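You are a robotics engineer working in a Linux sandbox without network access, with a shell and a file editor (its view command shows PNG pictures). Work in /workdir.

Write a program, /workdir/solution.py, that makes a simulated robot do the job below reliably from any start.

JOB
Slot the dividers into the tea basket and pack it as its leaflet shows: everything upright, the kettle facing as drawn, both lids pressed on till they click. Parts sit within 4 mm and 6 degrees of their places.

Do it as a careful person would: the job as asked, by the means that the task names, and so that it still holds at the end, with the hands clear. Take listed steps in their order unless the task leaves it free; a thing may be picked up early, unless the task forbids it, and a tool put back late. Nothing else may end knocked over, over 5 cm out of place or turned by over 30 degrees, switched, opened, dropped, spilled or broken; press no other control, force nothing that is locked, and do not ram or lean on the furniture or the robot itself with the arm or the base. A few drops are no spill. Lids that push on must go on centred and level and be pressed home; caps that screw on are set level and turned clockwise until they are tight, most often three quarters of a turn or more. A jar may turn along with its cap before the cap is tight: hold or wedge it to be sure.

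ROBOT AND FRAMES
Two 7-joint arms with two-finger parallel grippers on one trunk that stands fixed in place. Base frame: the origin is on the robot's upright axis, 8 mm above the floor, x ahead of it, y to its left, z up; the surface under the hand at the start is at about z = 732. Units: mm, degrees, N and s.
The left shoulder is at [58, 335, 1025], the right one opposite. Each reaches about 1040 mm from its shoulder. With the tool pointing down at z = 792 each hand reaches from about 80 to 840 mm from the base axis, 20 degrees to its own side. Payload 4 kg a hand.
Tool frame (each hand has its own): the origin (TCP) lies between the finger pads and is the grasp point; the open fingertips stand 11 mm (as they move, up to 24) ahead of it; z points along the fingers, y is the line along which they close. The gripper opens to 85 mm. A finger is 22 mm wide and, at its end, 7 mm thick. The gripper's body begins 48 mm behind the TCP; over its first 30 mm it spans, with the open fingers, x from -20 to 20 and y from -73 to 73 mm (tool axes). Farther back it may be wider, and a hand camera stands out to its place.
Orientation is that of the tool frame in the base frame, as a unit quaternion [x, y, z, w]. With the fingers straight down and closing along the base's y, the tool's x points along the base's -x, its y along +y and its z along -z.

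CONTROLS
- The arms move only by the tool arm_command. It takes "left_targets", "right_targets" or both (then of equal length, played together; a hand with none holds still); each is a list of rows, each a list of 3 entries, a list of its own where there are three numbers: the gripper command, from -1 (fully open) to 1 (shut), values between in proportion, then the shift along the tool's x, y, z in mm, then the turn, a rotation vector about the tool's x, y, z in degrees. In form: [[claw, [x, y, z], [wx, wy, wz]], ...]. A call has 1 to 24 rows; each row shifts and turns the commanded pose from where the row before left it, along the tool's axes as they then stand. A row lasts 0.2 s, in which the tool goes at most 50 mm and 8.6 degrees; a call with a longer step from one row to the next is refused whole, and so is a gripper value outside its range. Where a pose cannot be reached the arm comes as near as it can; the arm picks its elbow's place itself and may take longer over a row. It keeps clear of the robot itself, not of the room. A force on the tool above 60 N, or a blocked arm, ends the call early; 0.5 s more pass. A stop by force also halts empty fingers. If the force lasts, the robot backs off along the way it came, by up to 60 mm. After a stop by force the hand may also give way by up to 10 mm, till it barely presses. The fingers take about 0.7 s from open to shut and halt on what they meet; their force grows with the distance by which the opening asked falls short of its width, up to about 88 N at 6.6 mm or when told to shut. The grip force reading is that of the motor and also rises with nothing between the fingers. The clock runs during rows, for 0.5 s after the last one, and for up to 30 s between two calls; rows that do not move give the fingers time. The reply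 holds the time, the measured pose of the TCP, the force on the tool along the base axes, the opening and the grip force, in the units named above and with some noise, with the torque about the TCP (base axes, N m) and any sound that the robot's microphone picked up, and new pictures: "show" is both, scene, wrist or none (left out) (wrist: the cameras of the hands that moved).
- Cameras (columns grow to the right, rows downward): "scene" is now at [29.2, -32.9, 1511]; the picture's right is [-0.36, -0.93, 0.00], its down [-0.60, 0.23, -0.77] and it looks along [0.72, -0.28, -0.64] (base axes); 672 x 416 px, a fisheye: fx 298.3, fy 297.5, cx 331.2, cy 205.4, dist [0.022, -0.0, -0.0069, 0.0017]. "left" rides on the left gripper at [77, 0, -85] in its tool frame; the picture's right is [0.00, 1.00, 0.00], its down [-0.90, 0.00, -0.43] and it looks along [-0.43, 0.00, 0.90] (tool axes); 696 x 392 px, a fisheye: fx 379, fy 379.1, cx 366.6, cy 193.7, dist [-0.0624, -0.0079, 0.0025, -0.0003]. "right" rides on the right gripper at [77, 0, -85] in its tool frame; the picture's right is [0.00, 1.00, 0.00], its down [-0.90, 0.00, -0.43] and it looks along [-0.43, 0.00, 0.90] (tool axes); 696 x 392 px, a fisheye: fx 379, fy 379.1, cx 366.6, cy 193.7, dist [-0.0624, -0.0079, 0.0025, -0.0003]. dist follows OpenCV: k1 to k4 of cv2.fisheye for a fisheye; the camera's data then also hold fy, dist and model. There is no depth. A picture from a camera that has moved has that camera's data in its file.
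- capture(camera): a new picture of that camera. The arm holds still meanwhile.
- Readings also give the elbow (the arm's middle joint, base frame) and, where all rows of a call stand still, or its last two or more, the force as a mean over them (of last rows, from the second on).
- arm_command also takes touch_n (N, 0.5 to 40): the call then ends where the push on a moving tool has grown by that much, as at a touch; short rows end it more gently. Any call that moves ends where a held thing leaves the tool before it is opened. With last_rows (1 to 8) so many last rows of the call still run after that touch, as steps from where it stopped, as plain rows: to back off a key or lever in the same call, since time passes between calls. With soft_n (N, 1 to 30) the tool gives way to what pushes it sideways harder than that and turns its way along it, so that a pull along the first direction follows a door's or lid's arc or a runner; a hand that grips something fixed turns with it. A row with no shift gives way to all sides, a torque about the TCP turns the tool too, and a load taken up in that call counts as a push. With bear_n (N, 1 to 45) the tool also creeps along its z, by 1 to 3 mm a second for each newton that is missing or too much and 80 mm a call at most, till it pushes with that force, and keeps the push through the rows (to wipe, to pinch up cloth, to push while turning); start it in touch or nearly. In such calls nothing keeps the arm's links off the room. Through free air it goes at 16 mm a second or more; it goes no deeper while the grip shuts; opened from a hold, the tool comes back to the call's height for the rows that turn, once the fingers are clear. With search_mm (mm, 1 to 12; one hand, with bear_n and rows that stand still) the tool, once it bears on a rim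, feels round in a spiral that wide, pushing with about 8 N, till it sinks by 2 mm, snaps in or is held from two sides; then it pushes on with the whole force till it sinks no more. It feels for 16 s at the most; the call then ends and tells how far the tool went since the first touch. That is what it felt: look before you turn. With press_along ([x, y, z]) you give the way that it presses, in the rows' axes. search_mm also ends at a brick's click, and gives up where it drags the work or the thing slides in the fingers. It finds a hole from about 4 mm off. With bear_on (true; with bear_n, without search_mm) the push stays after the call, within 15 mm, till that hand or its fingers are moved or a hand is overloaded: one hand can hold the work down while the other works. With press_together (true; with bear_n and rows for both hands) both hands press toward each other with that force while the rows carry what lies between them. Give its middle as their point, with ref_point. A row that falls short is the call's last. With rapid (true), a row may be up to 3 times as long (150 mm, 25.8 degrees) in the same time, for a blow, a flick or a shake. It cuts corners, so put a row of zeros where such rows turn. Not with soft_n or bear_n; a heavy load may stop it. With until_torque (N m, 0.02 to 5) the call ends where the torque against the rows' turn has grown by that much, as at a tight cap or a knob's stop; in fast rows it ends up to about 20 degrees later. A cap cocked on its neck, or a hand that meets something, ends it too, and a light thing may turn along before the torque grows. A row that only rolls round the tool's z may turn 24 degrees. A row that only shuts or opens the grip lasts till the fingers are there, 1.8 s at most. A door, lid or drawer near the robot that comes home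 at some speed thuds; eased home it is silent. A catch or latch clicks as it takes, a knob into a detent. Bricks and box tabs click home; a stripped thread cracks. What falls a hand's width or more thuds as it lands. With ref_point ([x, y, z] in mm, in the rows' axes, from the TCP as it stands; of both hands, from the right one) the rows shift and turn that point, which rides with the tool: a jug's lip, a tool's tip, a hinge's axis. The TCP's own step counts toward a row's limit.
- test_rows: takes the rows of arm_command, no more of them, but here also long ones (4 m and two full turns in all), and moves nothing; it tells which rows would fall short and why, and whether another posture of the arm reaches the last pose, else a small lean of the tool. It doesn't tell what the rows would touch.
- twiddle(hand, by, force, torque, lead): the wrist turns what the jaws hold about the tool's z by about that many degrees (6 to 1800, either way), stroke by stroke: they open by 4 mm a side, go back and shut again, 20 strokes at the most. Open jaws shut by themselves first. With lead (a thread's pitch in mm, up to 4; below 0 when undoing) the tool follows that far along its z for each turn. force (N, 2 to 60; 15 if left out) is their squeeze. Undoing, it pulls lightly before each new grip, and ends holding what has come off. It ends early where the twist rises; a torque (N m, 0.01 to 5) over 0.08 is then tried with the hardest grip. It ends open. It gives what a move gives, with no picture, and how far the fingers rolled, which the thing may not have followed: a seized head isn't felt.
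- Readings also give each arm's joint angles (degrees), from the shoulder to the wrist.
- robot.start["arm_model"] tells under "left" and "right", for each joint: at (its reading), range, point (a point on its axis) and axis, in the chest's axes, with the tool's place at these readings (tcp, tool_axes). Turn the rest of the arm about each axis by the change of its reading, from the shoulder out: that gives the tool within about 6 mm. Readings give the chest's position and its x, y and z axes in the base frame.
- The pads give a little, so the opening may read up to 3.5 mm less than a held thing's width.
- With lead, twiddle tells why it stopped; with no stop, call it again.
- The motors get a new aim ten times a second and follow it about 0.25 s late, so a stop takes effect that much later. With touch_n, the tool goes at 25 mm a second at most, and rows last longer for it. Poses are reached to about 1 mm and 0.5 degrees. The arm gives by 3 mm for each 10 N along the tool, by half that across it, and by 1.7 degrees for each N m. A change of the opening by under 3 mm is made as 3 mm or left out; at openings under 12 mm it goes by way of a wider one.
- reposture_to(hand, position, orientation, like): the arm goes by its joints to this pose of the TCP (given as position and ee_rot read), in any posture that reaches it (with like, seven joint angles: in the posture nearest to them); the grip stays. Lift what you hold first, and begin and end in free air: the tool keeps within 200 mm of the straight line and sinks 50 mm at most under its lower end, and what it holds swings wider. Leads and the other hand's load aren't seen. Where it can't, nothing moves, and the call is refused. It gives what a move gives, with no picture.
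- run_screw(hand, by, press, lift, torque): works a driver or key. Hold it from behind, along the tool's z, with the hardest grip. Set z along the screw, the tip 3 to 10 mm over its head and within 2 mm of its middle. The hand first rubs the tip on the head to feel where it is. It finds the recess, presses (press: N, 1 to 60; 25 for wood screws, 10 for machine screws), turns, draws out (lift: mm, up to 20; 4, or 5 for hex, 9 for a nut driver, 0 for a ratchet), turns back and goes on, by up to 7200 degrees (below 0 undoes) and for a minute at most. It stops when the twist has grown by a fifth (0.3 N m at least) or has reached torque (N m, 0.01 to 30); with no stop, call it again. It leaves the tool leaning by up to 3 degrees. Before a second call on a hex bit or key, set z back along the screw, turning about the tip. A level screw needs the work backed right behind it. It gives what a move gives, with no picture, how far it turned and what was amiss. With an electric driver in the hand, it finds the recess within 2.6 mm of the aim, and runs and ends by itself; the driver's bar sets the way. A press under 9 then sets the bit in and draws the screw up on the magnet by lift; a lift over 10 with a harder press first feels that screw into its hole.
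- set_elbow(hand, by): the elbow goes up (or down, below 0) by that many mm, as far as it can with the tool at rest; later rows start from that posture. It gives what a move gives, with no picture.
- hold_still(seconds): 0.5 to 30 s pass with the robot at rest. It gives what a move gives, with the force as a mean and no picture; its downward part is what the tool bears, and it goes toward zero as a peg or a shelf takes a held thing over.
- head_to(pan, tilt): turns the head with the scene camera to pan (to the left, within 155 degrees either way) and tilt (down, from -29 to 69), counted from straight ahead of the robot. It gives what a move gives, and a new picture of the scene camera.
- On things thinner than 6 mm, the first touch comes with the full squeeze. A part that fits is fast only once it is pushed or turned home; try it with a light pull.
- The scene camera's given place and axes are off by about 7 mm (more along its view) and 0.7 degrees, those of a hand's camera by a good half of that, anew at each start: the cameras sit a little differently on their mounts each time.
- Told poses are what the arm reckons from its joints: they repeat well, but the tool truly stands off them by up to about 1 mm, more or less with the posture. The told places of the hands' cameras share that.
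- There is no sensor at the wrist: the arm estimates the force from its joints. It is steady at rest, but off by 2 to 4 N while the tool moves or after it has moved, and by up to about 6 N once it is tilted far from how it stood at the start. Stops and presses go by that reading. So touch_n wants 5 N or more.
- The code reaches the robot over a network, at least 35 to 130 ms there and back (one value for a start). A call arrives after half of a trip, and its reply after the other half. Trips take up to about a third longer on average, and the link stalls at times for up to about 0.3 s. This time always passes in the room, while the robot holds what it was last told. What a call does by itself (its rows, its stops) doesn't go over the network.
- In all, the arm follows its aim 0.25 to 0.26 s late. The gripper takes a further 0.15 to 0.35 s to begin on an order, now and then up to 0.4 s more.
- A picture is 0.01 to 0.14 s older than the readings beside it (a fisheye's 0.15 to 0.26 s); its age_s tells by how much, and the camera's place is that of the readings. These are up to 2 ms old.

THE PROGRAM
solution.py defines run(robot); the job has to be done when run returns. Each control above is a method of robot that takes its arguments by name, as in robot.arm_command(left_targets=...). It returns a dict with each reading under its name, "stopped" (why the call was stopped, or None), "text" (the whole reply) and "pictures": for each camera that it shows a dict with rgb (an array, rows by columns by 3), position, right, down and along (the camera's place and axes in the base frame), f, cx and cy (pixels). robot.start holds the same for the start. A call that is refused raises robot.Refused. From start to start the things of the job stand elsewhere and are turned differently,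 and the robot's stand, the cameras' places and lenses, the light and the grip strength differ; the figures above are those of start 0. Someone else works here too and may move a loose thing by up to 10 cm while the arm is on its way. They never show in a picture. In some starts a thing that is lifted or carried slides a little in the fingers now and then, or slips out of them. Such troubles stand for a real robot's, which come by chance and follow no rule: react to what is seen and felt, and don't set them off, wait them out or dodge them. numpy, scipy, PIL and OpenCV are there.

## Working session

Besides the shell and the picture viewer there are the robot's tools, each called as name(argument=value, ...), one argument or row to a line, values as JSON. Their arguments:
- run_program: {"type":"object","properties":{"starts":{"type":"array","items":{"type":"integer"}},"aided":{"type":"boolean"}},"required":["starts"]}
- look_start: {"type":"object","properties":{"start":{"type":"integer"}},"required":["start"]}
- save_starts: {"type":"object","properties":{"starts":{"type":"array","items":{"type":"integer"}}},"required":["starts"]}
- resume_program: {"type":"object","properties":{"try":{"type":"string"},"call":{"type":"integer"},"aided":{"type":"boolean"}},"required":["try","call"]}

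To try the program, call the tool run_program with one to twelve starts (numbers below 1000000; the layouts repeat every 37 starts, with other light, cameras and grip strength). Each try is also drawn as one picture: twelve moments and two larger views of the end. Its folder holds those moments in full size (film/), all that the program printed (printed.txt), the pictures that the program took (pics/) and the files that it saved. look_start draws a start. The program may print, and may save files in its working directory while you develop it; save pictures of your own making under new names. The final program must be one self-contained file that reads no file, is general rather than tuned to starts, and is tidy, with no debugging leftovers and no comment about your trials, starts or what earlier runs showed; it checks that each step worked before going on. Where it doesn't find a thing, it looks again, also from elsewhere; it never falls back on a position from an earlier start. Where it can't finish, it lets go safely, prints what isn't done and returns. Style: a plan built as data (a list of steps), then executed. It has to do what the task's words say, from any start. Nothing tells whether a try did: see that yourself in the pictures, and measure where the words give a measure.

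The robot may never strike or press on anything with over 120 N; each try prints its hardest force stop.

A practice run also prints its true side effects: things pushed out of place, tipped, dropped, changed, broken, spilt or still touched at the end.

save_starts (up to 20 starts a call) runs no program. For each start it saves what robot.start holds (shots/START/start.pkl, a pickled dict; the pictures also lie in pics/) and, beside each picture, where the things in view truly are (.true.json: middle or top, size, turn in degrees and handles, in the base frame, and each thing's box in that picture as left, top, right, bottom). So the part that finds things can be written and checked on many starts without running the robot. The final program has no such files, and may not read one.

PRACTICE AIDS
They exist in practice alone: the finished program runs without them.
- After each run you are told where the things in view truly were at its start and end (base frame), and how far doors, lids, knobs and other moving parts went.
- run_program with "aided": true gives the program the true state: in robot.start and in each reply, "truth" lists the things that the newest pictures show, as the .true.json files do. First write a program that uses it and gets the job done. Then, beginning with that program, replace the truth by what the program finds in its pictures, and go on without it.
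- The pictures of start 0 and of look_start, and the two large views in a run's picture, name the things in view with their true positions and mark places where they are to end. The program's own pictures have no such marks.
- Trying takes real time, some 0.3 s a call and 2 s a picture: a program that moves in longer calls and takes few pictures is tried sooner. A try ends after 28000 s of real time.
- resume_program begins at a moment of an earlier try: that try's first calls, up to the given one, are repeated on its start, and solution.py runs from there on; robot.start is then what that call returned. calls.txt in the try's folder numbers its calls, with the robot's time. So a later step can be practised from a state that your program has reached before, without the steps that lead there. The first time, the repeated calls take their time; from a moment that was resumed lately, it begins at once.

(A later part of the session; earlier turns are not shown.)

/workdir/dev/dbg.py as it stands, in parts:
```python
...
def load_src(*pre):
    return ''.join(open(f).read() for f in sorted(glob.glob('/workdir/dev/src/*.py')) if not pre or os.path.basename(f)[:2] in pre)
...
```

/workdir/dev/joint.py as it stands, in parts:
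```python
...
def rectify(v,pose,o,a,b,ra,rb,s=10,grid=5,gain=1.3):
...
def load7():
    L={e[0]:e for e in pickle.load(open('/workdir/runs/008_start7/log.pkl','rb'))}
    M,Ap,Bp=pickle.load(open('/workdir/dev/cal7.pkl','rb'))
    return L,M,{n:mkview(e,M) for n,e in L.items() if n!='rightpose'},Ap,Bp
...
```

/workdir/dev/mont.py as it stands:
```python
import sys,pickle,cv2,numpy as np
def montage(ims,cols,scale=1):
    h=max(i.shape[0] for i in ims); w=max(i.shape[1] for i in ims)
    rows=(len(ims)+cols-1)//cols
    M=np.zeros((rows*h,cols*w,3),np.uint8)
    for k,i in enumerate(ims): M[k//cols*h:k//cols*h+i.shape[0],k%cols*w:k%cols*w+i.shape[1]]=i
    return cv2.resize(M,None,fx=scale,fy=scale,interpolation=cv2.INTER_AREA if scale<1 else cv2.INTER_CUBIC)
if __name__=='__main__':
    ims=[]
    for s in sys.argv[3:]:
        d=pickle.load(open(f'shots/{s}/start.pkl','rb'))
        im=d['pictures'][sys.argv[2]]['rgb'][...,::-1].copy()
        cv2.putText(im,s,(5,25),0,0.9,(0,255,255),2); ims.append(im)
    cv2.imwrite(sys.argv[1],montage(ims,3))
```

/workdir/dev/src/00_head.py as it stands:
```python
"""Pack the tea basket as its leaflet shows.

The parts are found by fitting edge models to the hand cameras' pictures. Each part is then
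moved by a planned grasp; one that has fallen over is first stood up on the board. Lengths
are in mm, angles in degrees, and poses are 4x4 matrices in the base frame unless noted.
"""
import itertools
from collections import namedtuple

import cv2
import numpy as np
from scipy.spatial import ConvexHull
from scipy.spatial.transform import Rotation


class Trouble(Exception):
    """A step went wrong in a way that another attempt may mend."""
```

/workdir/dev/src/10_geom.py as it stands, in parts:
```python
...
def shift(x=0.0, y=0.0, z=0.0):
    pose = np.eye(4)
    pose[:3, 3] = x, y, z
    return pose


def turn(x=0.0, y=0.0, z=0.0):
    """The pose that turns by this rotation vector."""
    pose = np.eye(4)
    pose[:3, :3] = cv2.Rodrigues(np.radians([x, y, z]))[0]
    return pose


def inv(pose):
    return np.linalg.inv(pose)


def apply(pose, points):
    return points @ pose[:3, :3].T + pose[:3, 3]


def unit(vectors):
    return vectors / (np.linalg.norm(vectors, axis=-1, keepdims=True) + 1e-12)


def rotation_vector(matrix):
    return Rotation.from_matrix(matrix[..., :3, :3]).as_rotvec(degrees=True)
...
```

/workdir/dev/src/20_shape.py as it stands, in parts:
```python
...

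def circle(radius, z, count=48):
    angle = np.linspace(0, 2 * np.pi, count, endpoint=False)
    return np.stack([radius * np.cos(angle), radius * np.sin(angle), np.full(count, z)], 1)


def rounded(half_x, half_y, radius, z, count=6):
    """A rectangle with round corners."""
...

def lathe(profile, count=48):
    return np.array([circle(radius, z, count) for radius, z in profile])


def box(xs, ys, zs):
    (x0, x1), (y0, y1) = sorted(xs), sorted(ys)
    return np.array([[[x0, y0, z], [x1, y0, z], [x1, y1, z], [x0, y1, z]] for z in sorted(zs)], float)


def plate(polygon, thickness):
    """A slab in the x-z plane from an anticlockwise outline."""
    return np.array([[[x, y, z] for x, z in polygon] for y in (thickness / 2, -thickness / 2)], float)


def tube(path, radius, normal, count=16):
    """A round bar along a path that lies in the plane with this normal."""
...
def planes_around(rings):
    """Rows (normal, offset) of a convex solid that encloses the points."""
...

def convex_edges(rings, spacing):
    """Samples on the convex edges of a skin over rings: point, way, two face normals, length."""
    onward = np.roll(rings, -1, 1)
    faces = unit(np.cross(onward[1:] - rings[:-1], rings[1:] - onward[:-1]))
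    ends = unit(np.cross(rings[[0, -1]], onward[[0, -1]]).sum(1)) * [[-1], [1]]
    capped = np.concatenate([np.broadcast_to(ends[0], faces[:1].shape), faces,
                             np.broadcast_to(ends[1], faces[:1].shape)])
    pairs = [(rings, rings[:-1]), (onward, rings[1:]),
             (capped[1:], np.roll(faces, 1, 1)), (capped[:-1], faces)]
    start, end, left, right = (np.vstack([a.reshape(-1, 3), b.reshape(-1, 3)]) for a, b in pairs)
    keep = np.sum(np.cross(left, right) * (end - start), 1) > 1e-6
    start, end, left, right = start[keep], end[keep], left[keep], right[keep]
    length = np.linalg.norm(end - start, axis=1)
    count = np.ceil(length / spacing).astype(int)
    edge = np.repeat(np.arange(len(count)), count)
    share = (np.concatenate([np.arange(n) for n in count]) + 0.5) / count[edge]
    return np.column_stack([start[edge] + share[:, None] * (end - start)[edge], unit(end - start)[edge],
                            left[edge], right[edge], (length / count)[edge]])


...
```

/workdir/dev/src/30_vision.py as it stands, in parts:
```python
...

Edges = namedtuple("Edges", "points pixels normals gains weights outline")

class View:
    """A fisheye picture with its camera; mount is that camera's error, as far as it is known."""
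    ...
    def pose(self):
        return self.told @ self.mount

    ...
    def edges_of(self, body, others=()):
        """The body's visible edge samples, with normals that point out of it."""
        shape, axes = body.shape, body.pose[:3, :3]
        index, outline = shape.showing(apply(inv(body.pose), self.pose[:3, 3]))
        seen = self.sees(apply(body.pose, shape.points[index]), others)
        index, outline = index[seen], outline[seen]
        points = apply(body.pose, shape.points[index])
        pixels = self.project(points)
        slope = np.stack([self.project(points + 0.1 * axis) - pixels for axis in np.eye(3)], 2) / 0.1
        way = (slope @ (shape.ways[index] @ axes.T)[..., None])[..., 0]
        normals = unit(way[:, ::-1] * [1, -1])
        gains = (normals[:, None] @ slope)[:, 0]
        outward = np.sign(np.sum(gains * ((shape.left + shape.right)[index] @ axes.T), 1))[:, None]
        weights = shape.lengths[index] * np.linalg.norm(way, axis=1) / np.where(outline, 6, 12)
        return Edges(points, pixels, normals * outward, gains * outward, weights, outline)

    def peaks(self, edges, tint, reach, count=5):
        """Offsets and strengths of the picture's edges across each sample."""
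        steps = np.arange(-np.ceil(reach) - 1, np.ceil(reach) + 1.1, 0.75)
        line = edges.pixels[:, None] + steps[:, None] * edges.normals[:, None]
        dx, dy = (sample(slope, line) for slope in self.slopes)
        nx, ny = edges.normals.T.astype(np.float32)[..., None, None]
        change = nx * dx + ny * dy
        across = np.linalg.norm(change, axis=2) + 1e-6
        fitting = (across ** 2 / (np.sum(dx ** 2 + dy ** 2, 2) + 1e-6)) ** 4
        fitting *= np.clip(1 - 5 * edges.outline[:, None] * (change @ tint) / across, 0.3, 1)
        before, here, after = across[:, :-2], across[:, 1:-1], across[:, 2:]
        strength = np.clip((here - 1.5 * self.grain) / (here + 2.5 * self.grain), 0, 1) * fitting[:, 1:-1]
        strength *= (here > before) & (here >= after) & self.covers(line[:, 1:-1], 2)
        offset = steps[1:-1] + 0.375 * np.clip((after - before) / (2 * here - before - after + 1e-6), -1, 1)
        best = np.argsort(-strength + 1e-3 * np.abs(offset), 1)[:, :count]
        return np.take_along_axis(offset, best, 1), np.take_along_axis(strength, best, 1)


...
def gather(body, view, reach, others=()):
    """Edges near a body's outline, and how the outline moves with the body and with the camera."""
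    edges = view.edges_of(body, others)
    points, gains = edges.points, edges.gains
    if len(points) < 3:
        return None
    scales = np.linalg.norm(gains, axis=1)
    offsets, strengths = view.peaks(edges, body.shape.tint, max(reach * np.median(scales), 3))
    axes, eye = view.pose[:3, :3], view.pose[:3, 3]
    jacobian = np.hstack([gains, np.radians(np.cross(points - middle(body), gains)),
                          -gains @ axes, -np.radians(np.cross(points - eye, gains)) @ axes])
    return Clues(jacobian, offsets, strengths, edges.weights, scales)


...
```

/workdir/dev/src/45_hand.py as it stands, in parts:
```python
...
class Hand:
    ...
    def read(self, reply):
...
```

View /workdir/v/a.png

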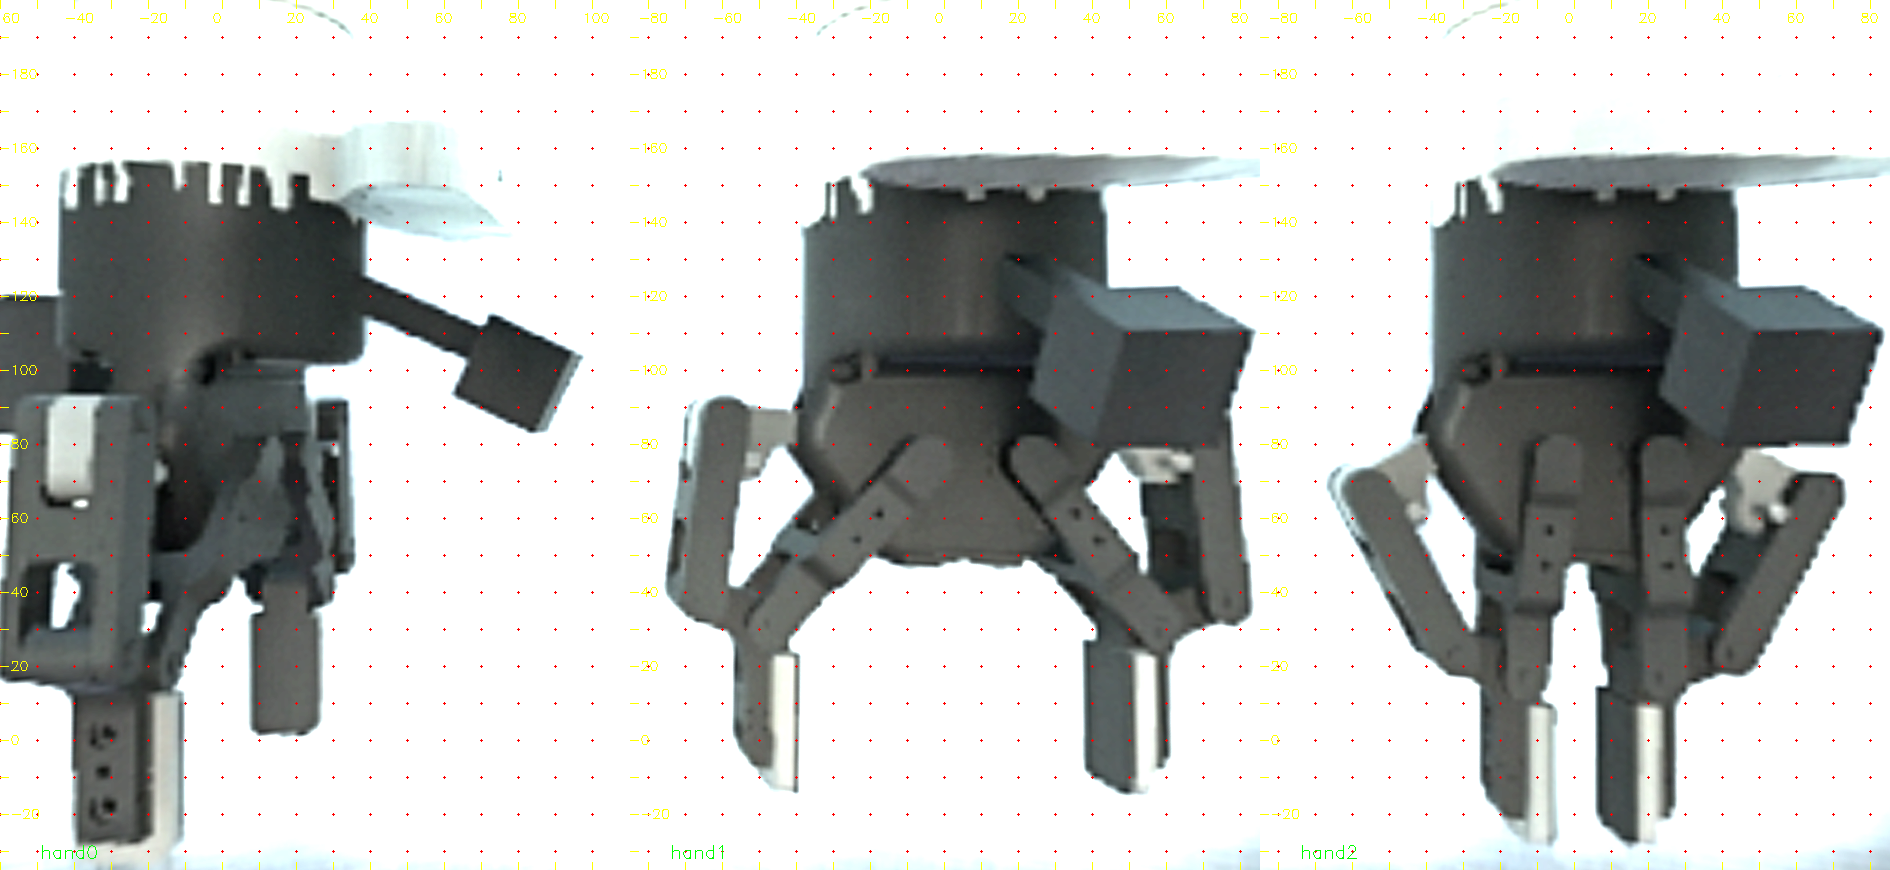

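```bash
cd /workdir/dev; cat > t.py <<'E'
from joint import *
ims=[];out=[]
for s in [k if k!=18 else 55 for k in range(37)]:
    st=pickle.load(open(f'/workdir/shots/{s}/start.pkl','rb'))
    T={}
    for f in glob.glob(f'/workdir/shots/{s}/pics/*.true.json'):
        j=json.load(open(f)); j=j if isinstance(j,list) else j.get('things',j)
        for t in j: T[t['name']]=t
    b=T.get('wooden packing board'); l=T.get('tea basket leaflet')
    if b:
        B=shift(*b['centre'])@turn(z=b['yaw'])
        out.append((s,round(595-apply(inv(B),np.array([350,-335,0.]))[0]),round(595-apply(inv(B),np.array([58,-335,0.]))[0])))
    if l:
        if s<3: print(l)
        v=View(st['pictures']['scene'],np.eye(4)); v.raw=st['pictures']['scene']['rgb']; v.name=str(s)
        Lp=shift(*l['centre'])@turn(z=l['yaw'])@turn(x=-18)
        im=rectify(v,Lp,(0,0,0),(1,0,0),(0,0,1),(-220,220),(-150,150),.6,1000,1.3); ims.append(im)
print(sorted(out,key=lambda o:o[1])[:8])
cv2.imwrite('/workdir/v/a.png',montage(ims,7,1))
E
python t.py
```

```text
{'name': 'tea basket leaflet', 'centre': [807.0, -106.0, 876.0], 'size': [420.0, 193.0, 265.0], 'yaw': -84.0, 'tilt': 0, 'foot_top_z': [743.0, 1008.0], 'box': [102, 247, 378, 479]}
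[(33, 181, 160), (14, 198, 203), (23, 206, 155), (17, 212, 263), (3, 214, 158), (8, 215, 241), (20, 227, 211), (22, 228, 167)]
```

View /workdir/v/a.png

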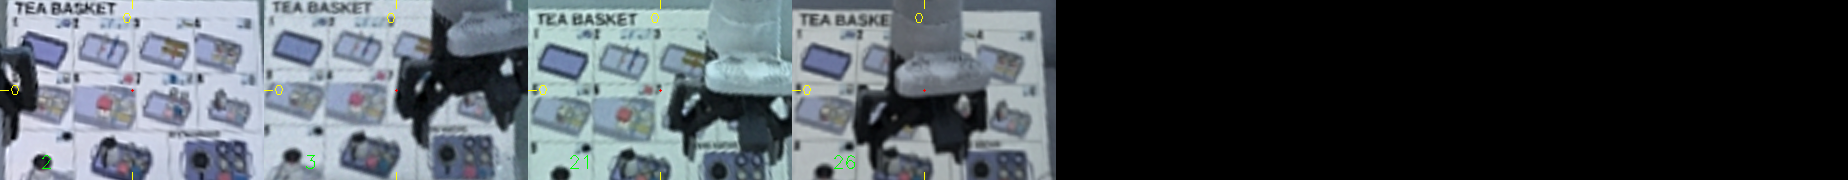

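```bash
cd /workdir/dev; cat > t.py <<'E'
from joint import *
L,M,V,Ap,Bp=load7()
log=pickle.load(open('/workdir/runs/004_start7/log.pkl','rb'))
print(type(log),[ (e[0] if isinstance(e,tuple) else e) for e in log][:30] if not isinstance(log,dict) else log.keys())
def pin(v,c,half,size=900):
    # pinhole crop around world point c
    e=v.pose[:3,3]; z=unit(np.array(c)-e); x=unit(np.cross(z,[0,0,1])); y=np.cross(z,x)
    d=np.linalg.norm(np.array(c)-e)
    return rectify(v,np.eye(4),c,x,-y,(-half,half),(-half,half),size/2/half,1000,1.2)
cv2.imwrite('/workdir/v/a.png',montage([pin(V[n],[835,-250,795],130) for n in ('leafB','leafC')],2,1))
E
python t.py
```

```text
<class 'list'> ['leaf0', 'leaf_0', 'leaf_1', 'leaf_2', 'leaf_3', 'leaf_4', 'leaf_5', 'bask0', 'bask1', 'bask2', 'bask3', 'cup', 'glass', 'tub', 'tublid', 'tissue', 'kettle0', 'kettle1', 'div1', 'div0', 'klid']
```

View /workdir/v/a.png

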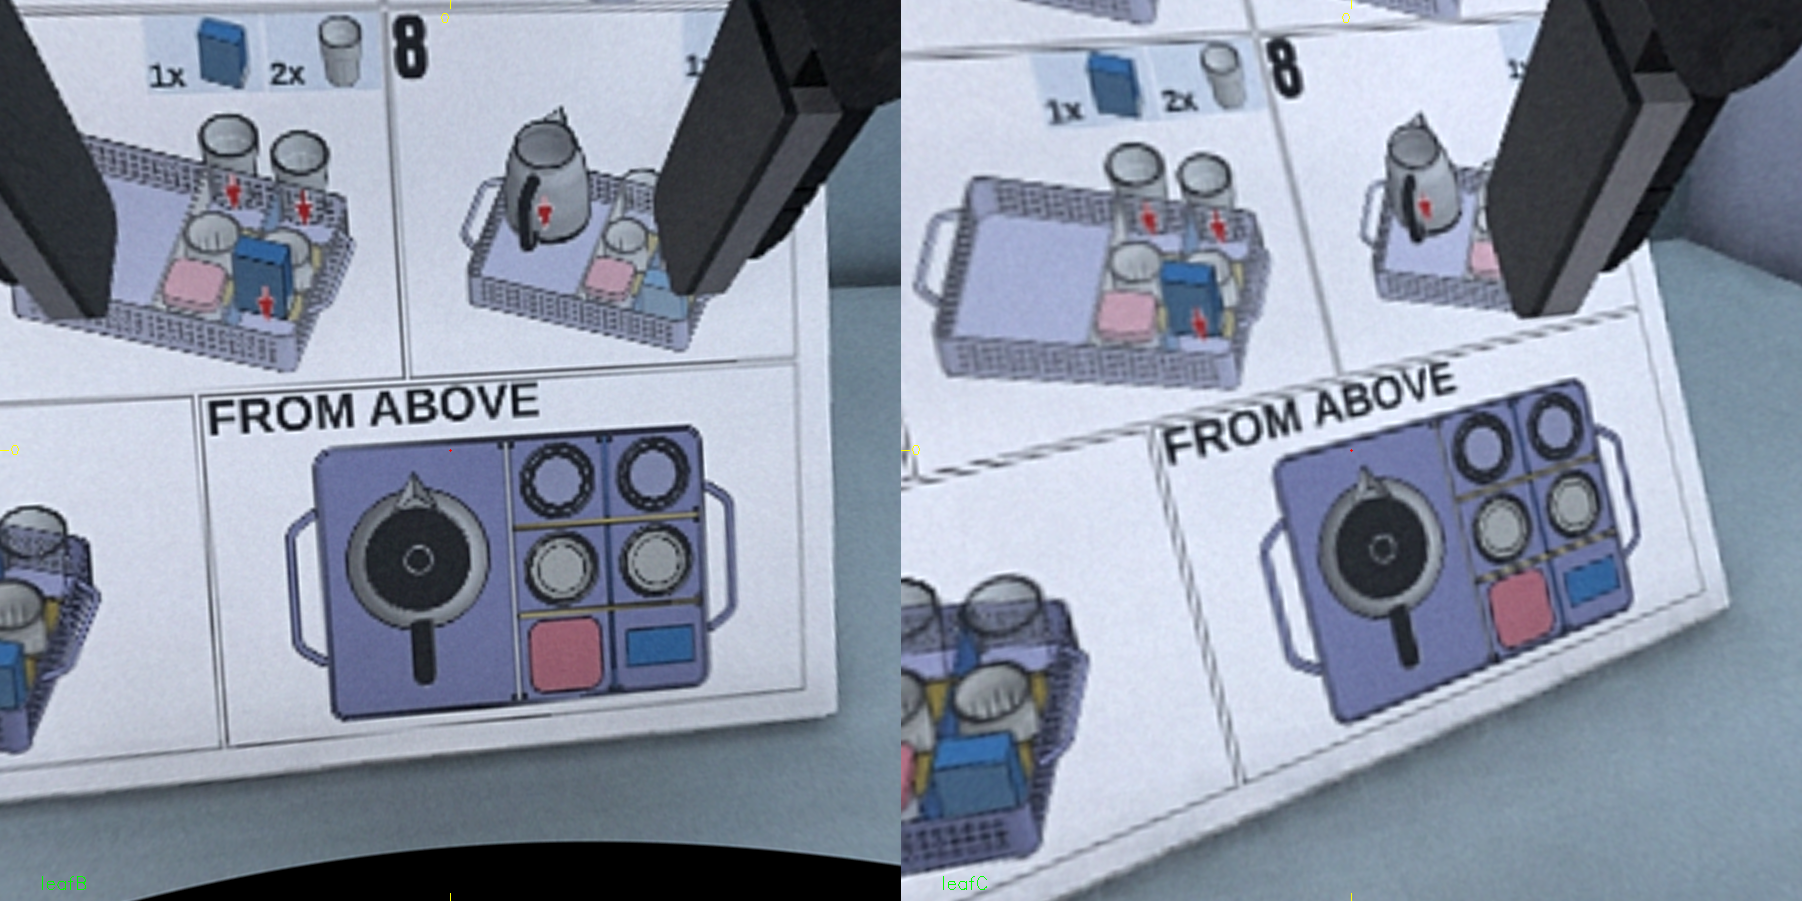

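```bash
cd /workdir/dev; cat >> t.py <<'E'
from scipy.optimize import minimize
from scipy.ndimage import map_coordinates
outs=[]
for n,c in (('leafB',[(312,452),(700,424),(710,684),(333,721)]),('leafC',[(1272-900,460),(1580-900,377),(1636-900,611),(1340-900,725)])):
    im=pin(V[n],[835,-250,795],130)
    W=np.float32([(-143,100),(143,100),(143,-100),(-143,-100)])
    g=cv2.GaussianBlur(im.astype(np.float32).mean(2),(0,0),1)
    def warp(c,P): return cv2.perspectiveTransform(P[None].astype(np.float64),cv2.getPerspectiveTransform(W,np.float32(c).reshape(4,2)))[0]
    t=np.linspace(-1,1,60)
    def ringp(d): return np.vstack([np.c_[125*t,0*t+s*(100+d)] for s in (1,-1)]+[np.c_[0*t+s*(143+d),85*t][(abs(85*t)<48)|(abs(85*t)>66)] for s in (1,-1)])
    f=lambda c: -(map_coordinates(g,warp(c,ringp(1.2))[:,::-1].T,order=1)-map_coordinates(g,warp(c,ringp(-1.2))[:,::-1].T,order=1)).mean()
    r=minimize(f,np.ravel(c).astype(float),method='Powell'); print(r.x,r.fun)
    X,Y=np.meshgrid(np.arange(-170,170,.2),np.arange(105,-105,-.2))
    o=cv2.remap(im,warp(r.x,np.c_[X.ravel(),Y.ravel()]).reshape(*X.shape,2).astype(np.float32),None,cv2.INTER_CUBIC)
    P=lambda x,y:(int((x+170)*5),int((105-y)*5))
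    for x,y,rr in [(-73,16,38.5),(-73,16,9.5),(-73,16,51),(32,0,28),(105,0,28),(32,65.6,28),(105,65.6,28)]: cv2.circle(o,P(x,y),int(rr*5),(0,255,255),1)
    for x,y,a,b in [(32,-65.6,28,28),(105,-65.6,26,14),(-73,16-70,7.5,24),(0,0,143,100)]: cv2.rectangle(o,P(x-a,y-b),P(x+a,y+b),(0,255,255),1)
    outs.append(o)
cv2.imwrite('/workdir/v/a.png',montage(outs,1,.7))
E
python t.py
```

```text
<class 'list'> ['leaf0', 'leaf_0', 'leaf_1', 'leaf_2', 'leaf_3', 'leaf_4', 'leaf_5', 'bask0', 'bask1', 'bask2', 'bask3', 'cup', 'glass', 'tub', 'tublid', 'tissue', 'kettle0', 'kettle1', 'div1', 'div0', 'klid']
[309.15 446.73 701.83 423.28 711.18 685.51 332.33 723.62] -97.22534
[365.16 459.74 681.15 374.83 735.49 606.71 434.33 730.59] -74.746765
```

View /workdir/v/a.png

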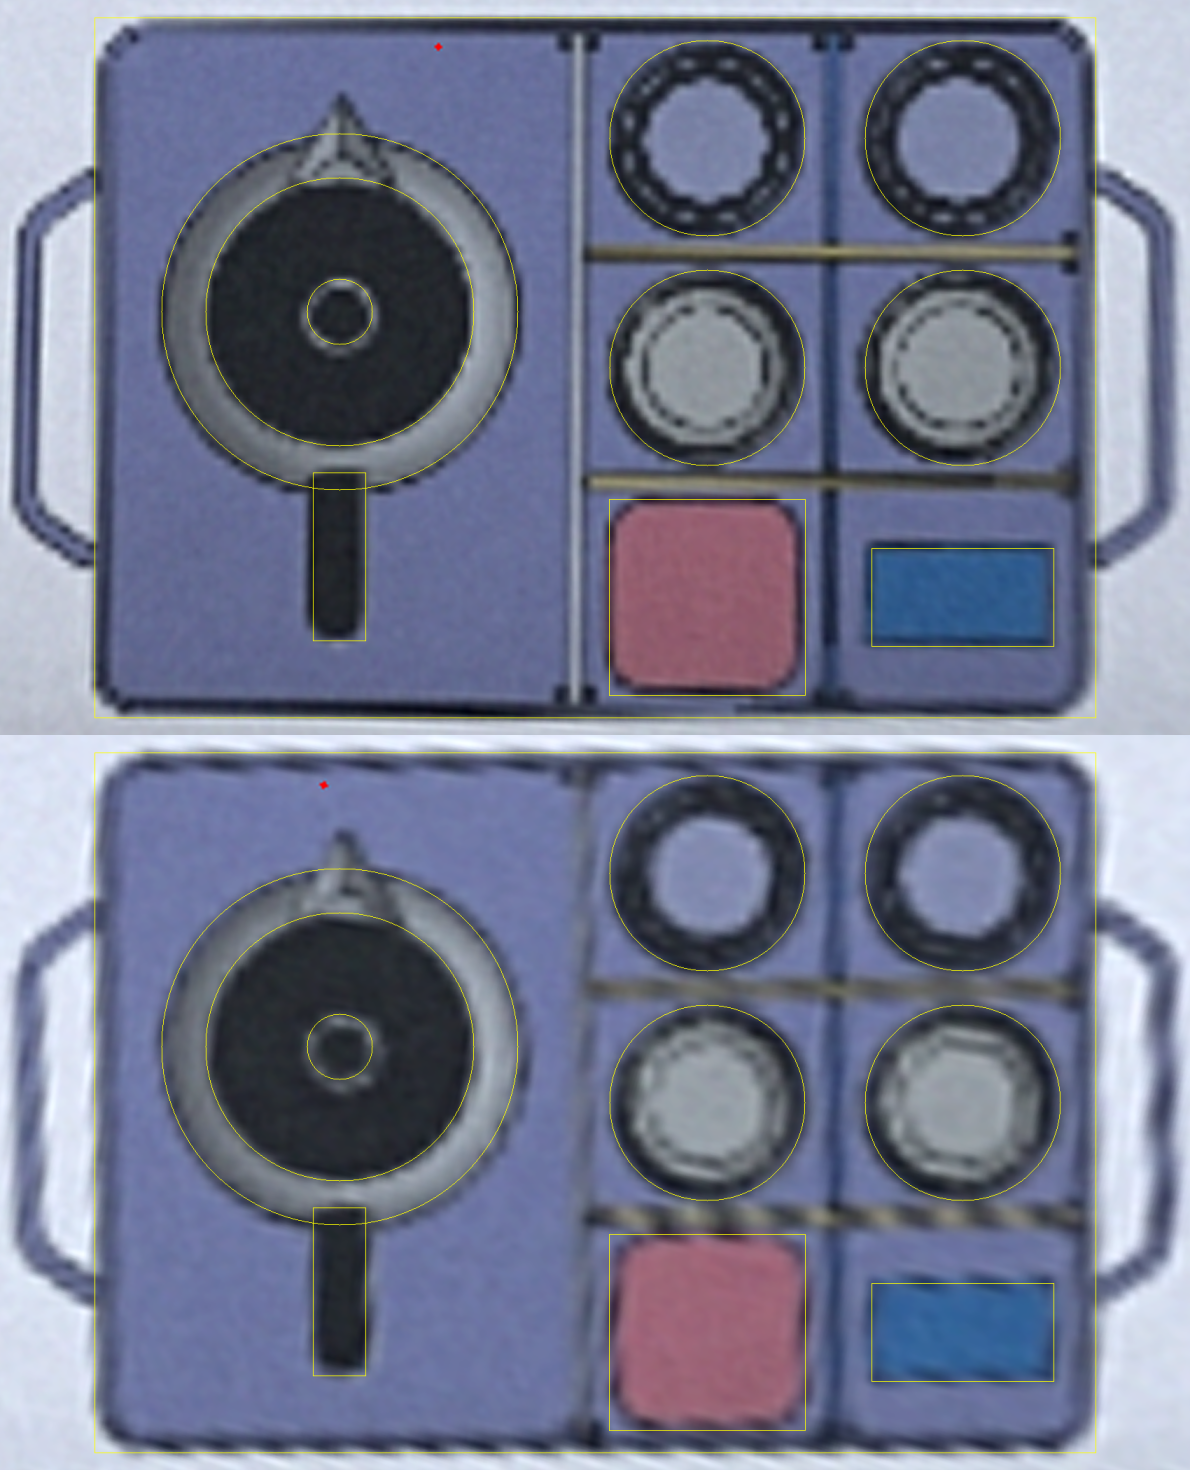

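```bash
cd /workdir/dev
mkdir -p old; cp -r src old/src1; python - <<'E'
s=open('src/20_shape.py').read()
head=s[:s.index("def convex_edges")]
head=head.replace('''def circle(radius, z, count=48):''','''Skin = namedtuple("Skin", "rings tint solid", defaults=[(0, 0, 0), True])
Body = namedtuple("Body", "shape pose")


def circle(radius, z, count=48):''')
head=head.replace('''def lathe(profile, count=48):
    return np.array([circle(radius, z, count) for radius, z in profile])
''','''def lathe(profile, count=48):
    return np.array([circle(radius, z, count) for radius, z in profile])


def squarish(profile):
    return np.array([rounded(half, half, radius, z) for half, radius, z in profile])
''')
tail='''def convex_edges(skin, spacing):
    """Samples on a skin's convex edges: point, way, two face normals, length."""
    rings = skin.rings
    onward = np.roll(rings, -1, 1)
    faces = unit(np.cross(onward[1:] - rings[:-1], rings[1:] - onward[:-1]))
    ends = faces[[0, -1]]
    if skin.solid:
        ends[:] = (unit(np.cross(rings[[0, -1]], onward[[0, -1]]).sum(1)) * [[-1], [1]])[:, None]
    capped = np.concatenate([ends[:1], faces, ends[1:]])
    pairs = [(rings, rings[:-1]), (onward, rings[1:]),
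             (capped[1:], np.roll(faces, 1, 1)), (capped[:-1], faces)]
    start, end, left, right = (np.vstack([a.reshape(-1, 3), b.reshape(-1, 3)]) for a, b in pairs)
    keep = np.sum(np.cross(left, right) * (end - start), 1) > 1e-6
    start, end, left, right = start[keep], end[keep], left[keep], right[keep]
    length = np.linalg.norm(end - start, axis=1)
    count = np.ceil(length / spacing).astype(int)
    edge = np.repeat(np.arange(len(count)), count)
    share = (np.concatenate([np.arange(n) for n in count]) + 0.5) / count[edge]
    return np.column_stack([start[edge] + share[:, None] * (end - start)[edge], unit(end - start)[edge],
                            left[edge], right[edge], (length / count)[edge]])


class Shape:
    """Edges that show in pictures, and convex hulls that hide things and must not be hit.

    A skin is drawn over rings of points. A solid one is closed at both ends and has a hull;
    its tint is the way in RGB in which its colour differs from what is usually behind it.
    """

    def __init__(self, skins, solids=(), clear=False, spacing=3.0):
        edges = [convex_edges(skin, spacing) for skin in skins]
        self.owners = np.repeat(np.arange(len(skins)), [len(e) for e in edges])
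        self.points, self.ways, self.left, self.right, self.lengths = np.split(np.vstack(edges), [3, 6, 9, 12], 1)
        self.sharp = np.sum(self.left * self.right, 1) < 0.7
        self.tints = unit(np.array([skin.tint for skin in skins], np.float32))[self.owners]
        self.clear = clear
        solids = dict([(i, skin.rings) for i, skin in enumerate(skins) if skin.solid]
                      + list(enumerate(solids, len(skins))))
        self.hulls = {owner: planes_around(rings) for owner, rings in solids.items()}
        self.corners = np.vstack([rings.reshape(-1, 3) for rings in solids.values()])
        self.middle = (self.corners.min(0) + self.corners.max(0)) / 2
        self.half = np.ptp(self.corners, axis=0) / 2
        self.radius = np.linalg.norm(self.corners - self.middle, axis=1).max()

    @functools.cached_property
    def cloud(self):
        """Points all over the surface."""
        grid = np.mgrid[tuple(slice(m - h + 1, m + h, 10) for m, h in zip(self.middle, self.half))]
        grid = grid.reshape(3, -1).T
        points = np.vstack([self.corners, self.points, grid[np.abs(self.distance(grid) + 5) < 5]])
        return points[np.unique(np.floor(points / 5), axis=0, return_index=True)[1]]

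    def showing(self, eye):
        """The edge samples that show from a point in the shape's frame, and which are on an outline."""
        sight = eye - self.points
        left, right = np.sum(sight * self.left, 1) > 0, np.sum(sight * self.right, 1) > 0
        index = np.flatnonzero((left != right) | self.sharp & left)
        if not self.clear:
            index = index[~self.hides(self.points[index], eye, -0.7, self.owners[index])]
        return index, (left != right)[index]

    def hides(self, points, eye, grow, owners=-1):
        hidden = np.zeros(len(points), bool)
        for owner, planes in self.hulls.items():
            at_point = points @ planes[:, :3].T + planes[:, 3] - grow
            at_eye = planes[:, :3] @ eye + planes[:, 3] - grow
            crossing = at_point / (at_point - at_eye + 1e-12)
            enter = np.where(at_point > 0, crossing, 0).max(1)
            leave = np.where(at_eye > 0, crossing, 1).min(1)
            hidden |= (enter < leave) & ~((at_point > 0) & (at_eye > 0)).any(1) & (owners != owner)
        return hidden

    def distance(self, points):
        """A lower bound of each point's distance from the hulls; below zero inside."""
        return np.min([(points @ planes[:, :3].T + planes[:, 3]).max(-1) for planes in self.hulls.values()], 0)


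def middle(body):
    return apply(body.pose, body.shape.middle)


def heights(body):
    """The body's lowest and highest z."""
    z = apply(body.pose, body.shape.corners)[:, 2]
    return z.min(), z.max()


'''
open('src/20_shape.py','w').write(head+tail)
s=open('src/00_head.py').read().replace("import itertools\n","import functools\nimport itertools\n")
open('src/00_head.py','w').write(s)
s=open('src/10_geom.py').read()
s=s.replace('''    return points @ pose[:3, :3].T + pose[:3, 3]
''','''    return points @ pose[:3, :3].T + pose[:3, 3]


def swept(poses, points):
    """The points as they lie at each of the poses, all in one list."""
    poses = np.asarray(poses)
    return (points @ poses[:, :3, :3].transpose(0, 2, 1) + poses[:, None, :3, 3]).reshape(-1, 3)
''')
open('src/10_geom.py','w').write(s)
s=open('src/30_vision.py').read()
s=s.replace('"points pixels normals gains weights outline"','"points pixels normals gains weights tints"')
s=s.replace("weights = shape.lengths[index] * np","weights = shape.lengths[index, 0] * np")
s=s.replace("gains * outward, weights, outline)","gains * outward, weights, shape.tints[index] * outline[:, None])")
s=s.replace("def peaks(self, edges, tint, reach, count=5):","def peaks(self, edges, reach, count=5):")
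s=s.replace("np.clip(1 - 5 * edges.outline[:, None] * (change @ tint) / across, 0.3, 1)","np.clip(1 - 5 * (change @ edges.tints[..., None])[..., 0] / across, 0.3, 1)")
s=s.replace("view.peaks(edges, body.shape.tint, max","view.peaks(edges, max")
open('src/30_vision.py','w').write(s)
E
cat > src/25_parts.py <<'E'
# ---------------------------------------------------------------- the gripper

DOWN = turn(y=180)
CAMERA = shift(77, 0, -85) @ turn(y=-25.5)
LIGHT, DARK = (1, 1, 1), (-1, -1, -1)


def fingertip(gap):
    """How far the fingertips stand ahead of the TCP at this opening."""
    return np.sqrt(57.5 ** 2 - (gap / 2 - 5.7) ** 2) - 33


@functools.lru_cache(None)
def gripper(gap):
    inner, tip = gap / 2, fingertip(gap)
    finger = [box((-11, 11), (inner, inner + 7), (tip - 38, tip)),
              box((-7, 7), (inner + 7, inner + 12), (tip - 38, tip - 5))]
    links = [(6, -80), (60 + gap / 7, -92), (60 + gap / 7, -66), (inner + 30, tip - 42),
             (inner + 12, tip - 37), (inner + 2, tip - 37)]
    finger.append(apply(turn(z=90), plate(links, 36)))
    body = [box((-24, 24), (-42, 42), (-105, -48)), lathe([(40, -150), (40, -100)], 12),
            lathe([(48, -260), (48, -145)], 12), box((30, 78), (-48, 48), (-168, -138)),
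            box((62, 98), (-22, 22), (-120, -81))]
    return Shape([Skin(rings) for rings in finger + [apply(turn(z=180), f) for f in finger] + body], spacing=6)


def fingers(gap):
    """What of the gripper hides things from its own camera."""
    shape = copy.copy(gripper(gap))
    shape.hulls = dict(list(shape.hulls.items())[:7])
    return shape


def pads(gap):
    inner, tip = gap / 2 - 0.2, fingertip(gap)
    return Shape([Skin(box((-10.85, 10.85), (side * (inner + a), side * (inner + b)), (tip - 38.8, tip - 4.9)), tint)
                  for side in (1, -1) for a, b, tint in ((0, 1.55, DARK), (1.55, 6.6, (0, 0, 0)))], spacing=2)


# ---------------------------------------------------------------- the things

Grasp = namedtuple("Grasp", "pose width cost")
Kind = namedtuple("Kind", "name shape symmetry squeeze top_grasps side_grasps rests", defaults=[1, 0, (), (), ()])
Kind.__doc__ = """symmetry counts the turns about z that leave it alike; squeeze is how far the pads are shut past it;
rests are the poses in which it can lie when it has fallen over."""

FLOOR = 5.0
FIRM = 8


def grasps(points, width, yaws=(0,), pitches=(0, -15, 15, -30, 30), best=0, cost=0):
    """Grasps that lay the pads on these points, the first ones preferred. Pitch 0 comes from the thing's top."""
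    return [Grasp(shift(*point) @ turn(z=yaw) @ turn(y=180 + pitch) @ shift(z=10 - fingertip(width)), width,
                  cost + rank + abs(abs(pitch) - best) / 5)
            for rank, point in enumerate(points) for yaw in yaws for pitch in pitches]


def side_grasps(heights, width, yaws=(0,)):
    pitches = [sign * pitch for sign in (1, -1) for pitch in (35, 45, 55, 65, 78, 90, 102)]
    return grasps([(0, 0, z) for z in heights], width, yaws, pitches, 55)


def divider(name, half, tint, low_notches=(), high_notches=()):
    outline = [(-half, 3), (3 - half, 0)]
    for x in low_notches:
        outline += [(x - 1.8, 0), (x - 1.8, 22), (x + 1.8, 22), (x + 1.8, 0)]
    outline += [(half - 3, 0), (half, 3), (half, 44)]
    for x in high_notches:
        outline += [(x + 4, 44), (x + 1.8, 39), (x + 1.8, 22), (x - 1.8, 22), (x - 1.8, 39), (x - 4, 44)]
    outline += [(-half, 44)]
    holds = grasps([(x, 0, 32) for x in (-20, 20, -45, 45)], 3, pitches=(0, -15, 15))
    return Kind(name, Shape([Skin(plate(outline, 3), tint)]), 2, FIRM, holds)


def basket_shape():
    purple = (-0.2, -0.8, 1)
    wall = np.array([rounded(140, 97, 9.4, 0), rounded(143, 100, 12.4, 0),
                     rounded(143, 100, 12.4, 53), rounded(140, 97, 9.4, 53)])
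    handle = tube([(143, -56.4, 49.2), (161.7, -42.6, 53), (163.7, -36.6, 53),
                   (163.7, 36.6, 53), (161.7, 42.6, 53), (143, 56.4, 49.2)], 3, (0, 0, 1))
    half = [box((140, 143), (-96, 96), (0, 53)), box((-139, 139), (97, 100), (0, 53)),
            handle[:2], handle[1:5], handle[4:]]
    return Shape([Skin(rings, purple, False) for rings in (wall, handle, apply(turn(z=180), handle))],
                 half + [apply(turn(z=180), solid) for solid in half] + [box((-139, 139), (-96, 96), (0, FLOOR))],
                 spacing=4)


def glass_shape():
    ring = [(26.7 + 1.2 * np.sin(a), 82.8 - 1.2 * np.cos(a)) for a in np.linspace(0, 2.25 * np.pi, 10)]
    return Shape([Skin(lathe([(15, 0), (20.5, 0), (27.3, 81)]), solid=False), Skin(lathe(ring), DARK, False)],
                 [lathe([(20.5, 0), (28, 84)])], clear=True)


def kettle_shape():
    body = lathe([(48, 0), (49, 8), (51.5, 30), (51.2, 55), (47.5, 80), (42.6, 103), (37.3, 120.5)])
    mouth = lathe([(36.5, 120.5), (35.5, 120.5), (36.5, 116)])
    path = [(-46.5, 108.5), (-68, 110), (-78, 108), (-84.4, 103), (-86.4, 96),
            (-86.4, 40), (-84.4, 33), (-78, 28), (-71, 26), (-57, 21)]
    handle = tube([(0, y, z) for y, z in path], 7.5, (1, 0, 0))
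    spout = np.array([[(-0.2, 44, 88), (0.2, 44, 88), (0, 47, 88)], [(-16, 35, 120), (16, 35, 120), (0, 62.5, 120)]])
    return Shape([Skin(body), Skin(mouth, LIGHT, False), Skin(handle, DARK, False), Skin(spout)],
                 [handle[:2], handle[1:5], handle[4:6], handle[5:9], handle[8:]], spacing=4)


BASKET = Kind("basket", basket_shape())
BOARD = Kind("board", Shape([Skin(box((-430, 430), (-160, 160), (-10, 0)), (1, -0.5, -0.5))], spacing=10))
STAND = Kind("divider stand", Shape([Skin(box((-40, 40), (-63, 63), (0, 18)))]))
WHITE = divider("white divider", 96.4, LIGHT)
BLUE = divider("blue divider", 96.4, (-1, 0, 1), high_notches=(32.7, -32.7))
YELLOW = divider("yellow divider", 70.3, (1, 1, -1), low_notches=(0,))
CUP = Kind("cup", Shape([Skin(lathe([(17.4, 0), (24.8, 10), (27.6, 30), (26.3, 56), (28, 64), (27.6, 66)]), LIGHT),
                         Skin(lathe([(27, 66), (25, 65.5), (23.5, 60)]), LIGHT, False)]),
           24, 3.5, grasps([(0, 0, 58), (0, 0, 62)], 55), side_grasps((38, 46), 55), [turn(y=90)])
GLASS = Kind("glass", glass_shape(), 24, 3.5, grasps([(0, 0, 72), (0, 0, 78)], 55),
             side_grasps((48, 58), 51), [turn(y=85)])
TUB = Kind("sugar tub", Shape([Skin(squarish([(22.1, 9.5, 0), (24.5, 10.7, 60.3)]), LIGHT)]),
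           4, 3.5, grasps([(0, 0, 57)], 49), side_grasps((34, 42), 47.5), [turn(y=87.7)])
PINK_LID = Kind("pink lid", Shape([Skin(squarish([(27.8, 12.4, 0), (27.8, 12.4, 12.5)]), (1, -0.3, 0))]),
                4, 4, grasps([(0, 0, 12.5), (0, 0, 15)], 56))
TISSUES = Kind("tissue pack", Shape([Skin(box((-25.6, 25.6), (-13.8, 13.8), (0, 80)))]), 2, 2,
               grasps([(0, 0, 66), (0, 0, 74)], 28) + grasps([(0, 0, 70)], 52, (90,), cost=2),
               side_grasps((44, 54), 52, (90,)) + side_grasps((44, 54), 28), [turn(x=90), turn(y=90)])
KETTLE = Kind("kettle", kettle_shape(), 1, FIRM, grasps([(0, -76, 104)], 15, (90, -90)))
KETTLE_LID = Kind("kettle lid", Shape([Skin(lathe([(38.5, 8.5), (38.5, 11), (17, 17.3)]), DARK),
                                       Skin(lathe([(9.4, 17.3), (9.4, 31.3), (8.4, 32.3)], 24), DARK),
                                       Skin(lathe([(32, 0), (32, 8.5)]), DARK)]),
                  24, 6, grasps([(0, 0, 29.5)], 19))


# ---------------------------------------------------------------- the plan

Step = namedtuple("Step", "kind on place clicks", defaults=[False])

# Places are in the frame of what carries them. The basket's x points to its end with the small cells.
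PLAN = [
    Step(WHITE, BASKET, shift(-4.5, 0, FLOOR) @ turn(z=90)),
    Step(BLUE, BASKET, shift(68.5, 0, FLOOR) @ turn(z=90)),
    Step(YELLOW, BASKET, shift(68.5, 32.7, FLOOR)),
    Step(YELLOW, BASKET, shift(68.5, -32.7, FLOOR)),
    Step(CUP, BASKET, shift(32, 0, FLOOR)),
    Step(CUP, BASKET, shift(105, 0, FLOOR)),
    Step(TUB, BASKET, shift(32, -65.6, FLOOR)),
    Step(PINK_LID, TUB, shift(z=50), clicks=True),
    Step(TISSUES, BASKET, shift(105, -65.6, FLOOR)),
    Step(GLASS, BASKET, shift(32, 65.6, FLOOR)),
    Step(GLASS, BASKET, shift(105, 65.6, FLOOR)),
    Step(KETTLE, BASKET, shift(-73, 15.5, FLOOR)),
    Step(KETTLE_LID, KETTLE, shift(z=112), clicks=True),
]


E
sed -i 's/^import functools/import copy\nimport functools/' src/00_head.py
cat > t.py <<'E'
from dbg import *
t=time.time(); exec(load_src('00','10','20','25','30')); print(time.time()-t)
for k in (BASKET,WHITE,CUP,GLASS,TUB,KETTLE,KETTLE_LID): print(k.name,len(k.shape.points),len(k.shape.cloud),[len(h) for h in k.shape.hulls.values()])
t=time.time();print(len(gripper(60).cloud),time.time()-t)
E
python t.py
```

```text
0.26206421852111816
basket 2020 1416 [12, 12, 26, 38, 26, 12, 12, 26, 38, 26, 12]
white divider 326 245 [14]
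cup 1728 660 [72]
glass 2400 698 [36]
sugar tub 640 334 [32]
kettle 3157 2045 [60, 13, 24, 43, 24, 44, 24]
kettle lid 1224 433 [44, 44, 36]
2099 0.009429931640625
```

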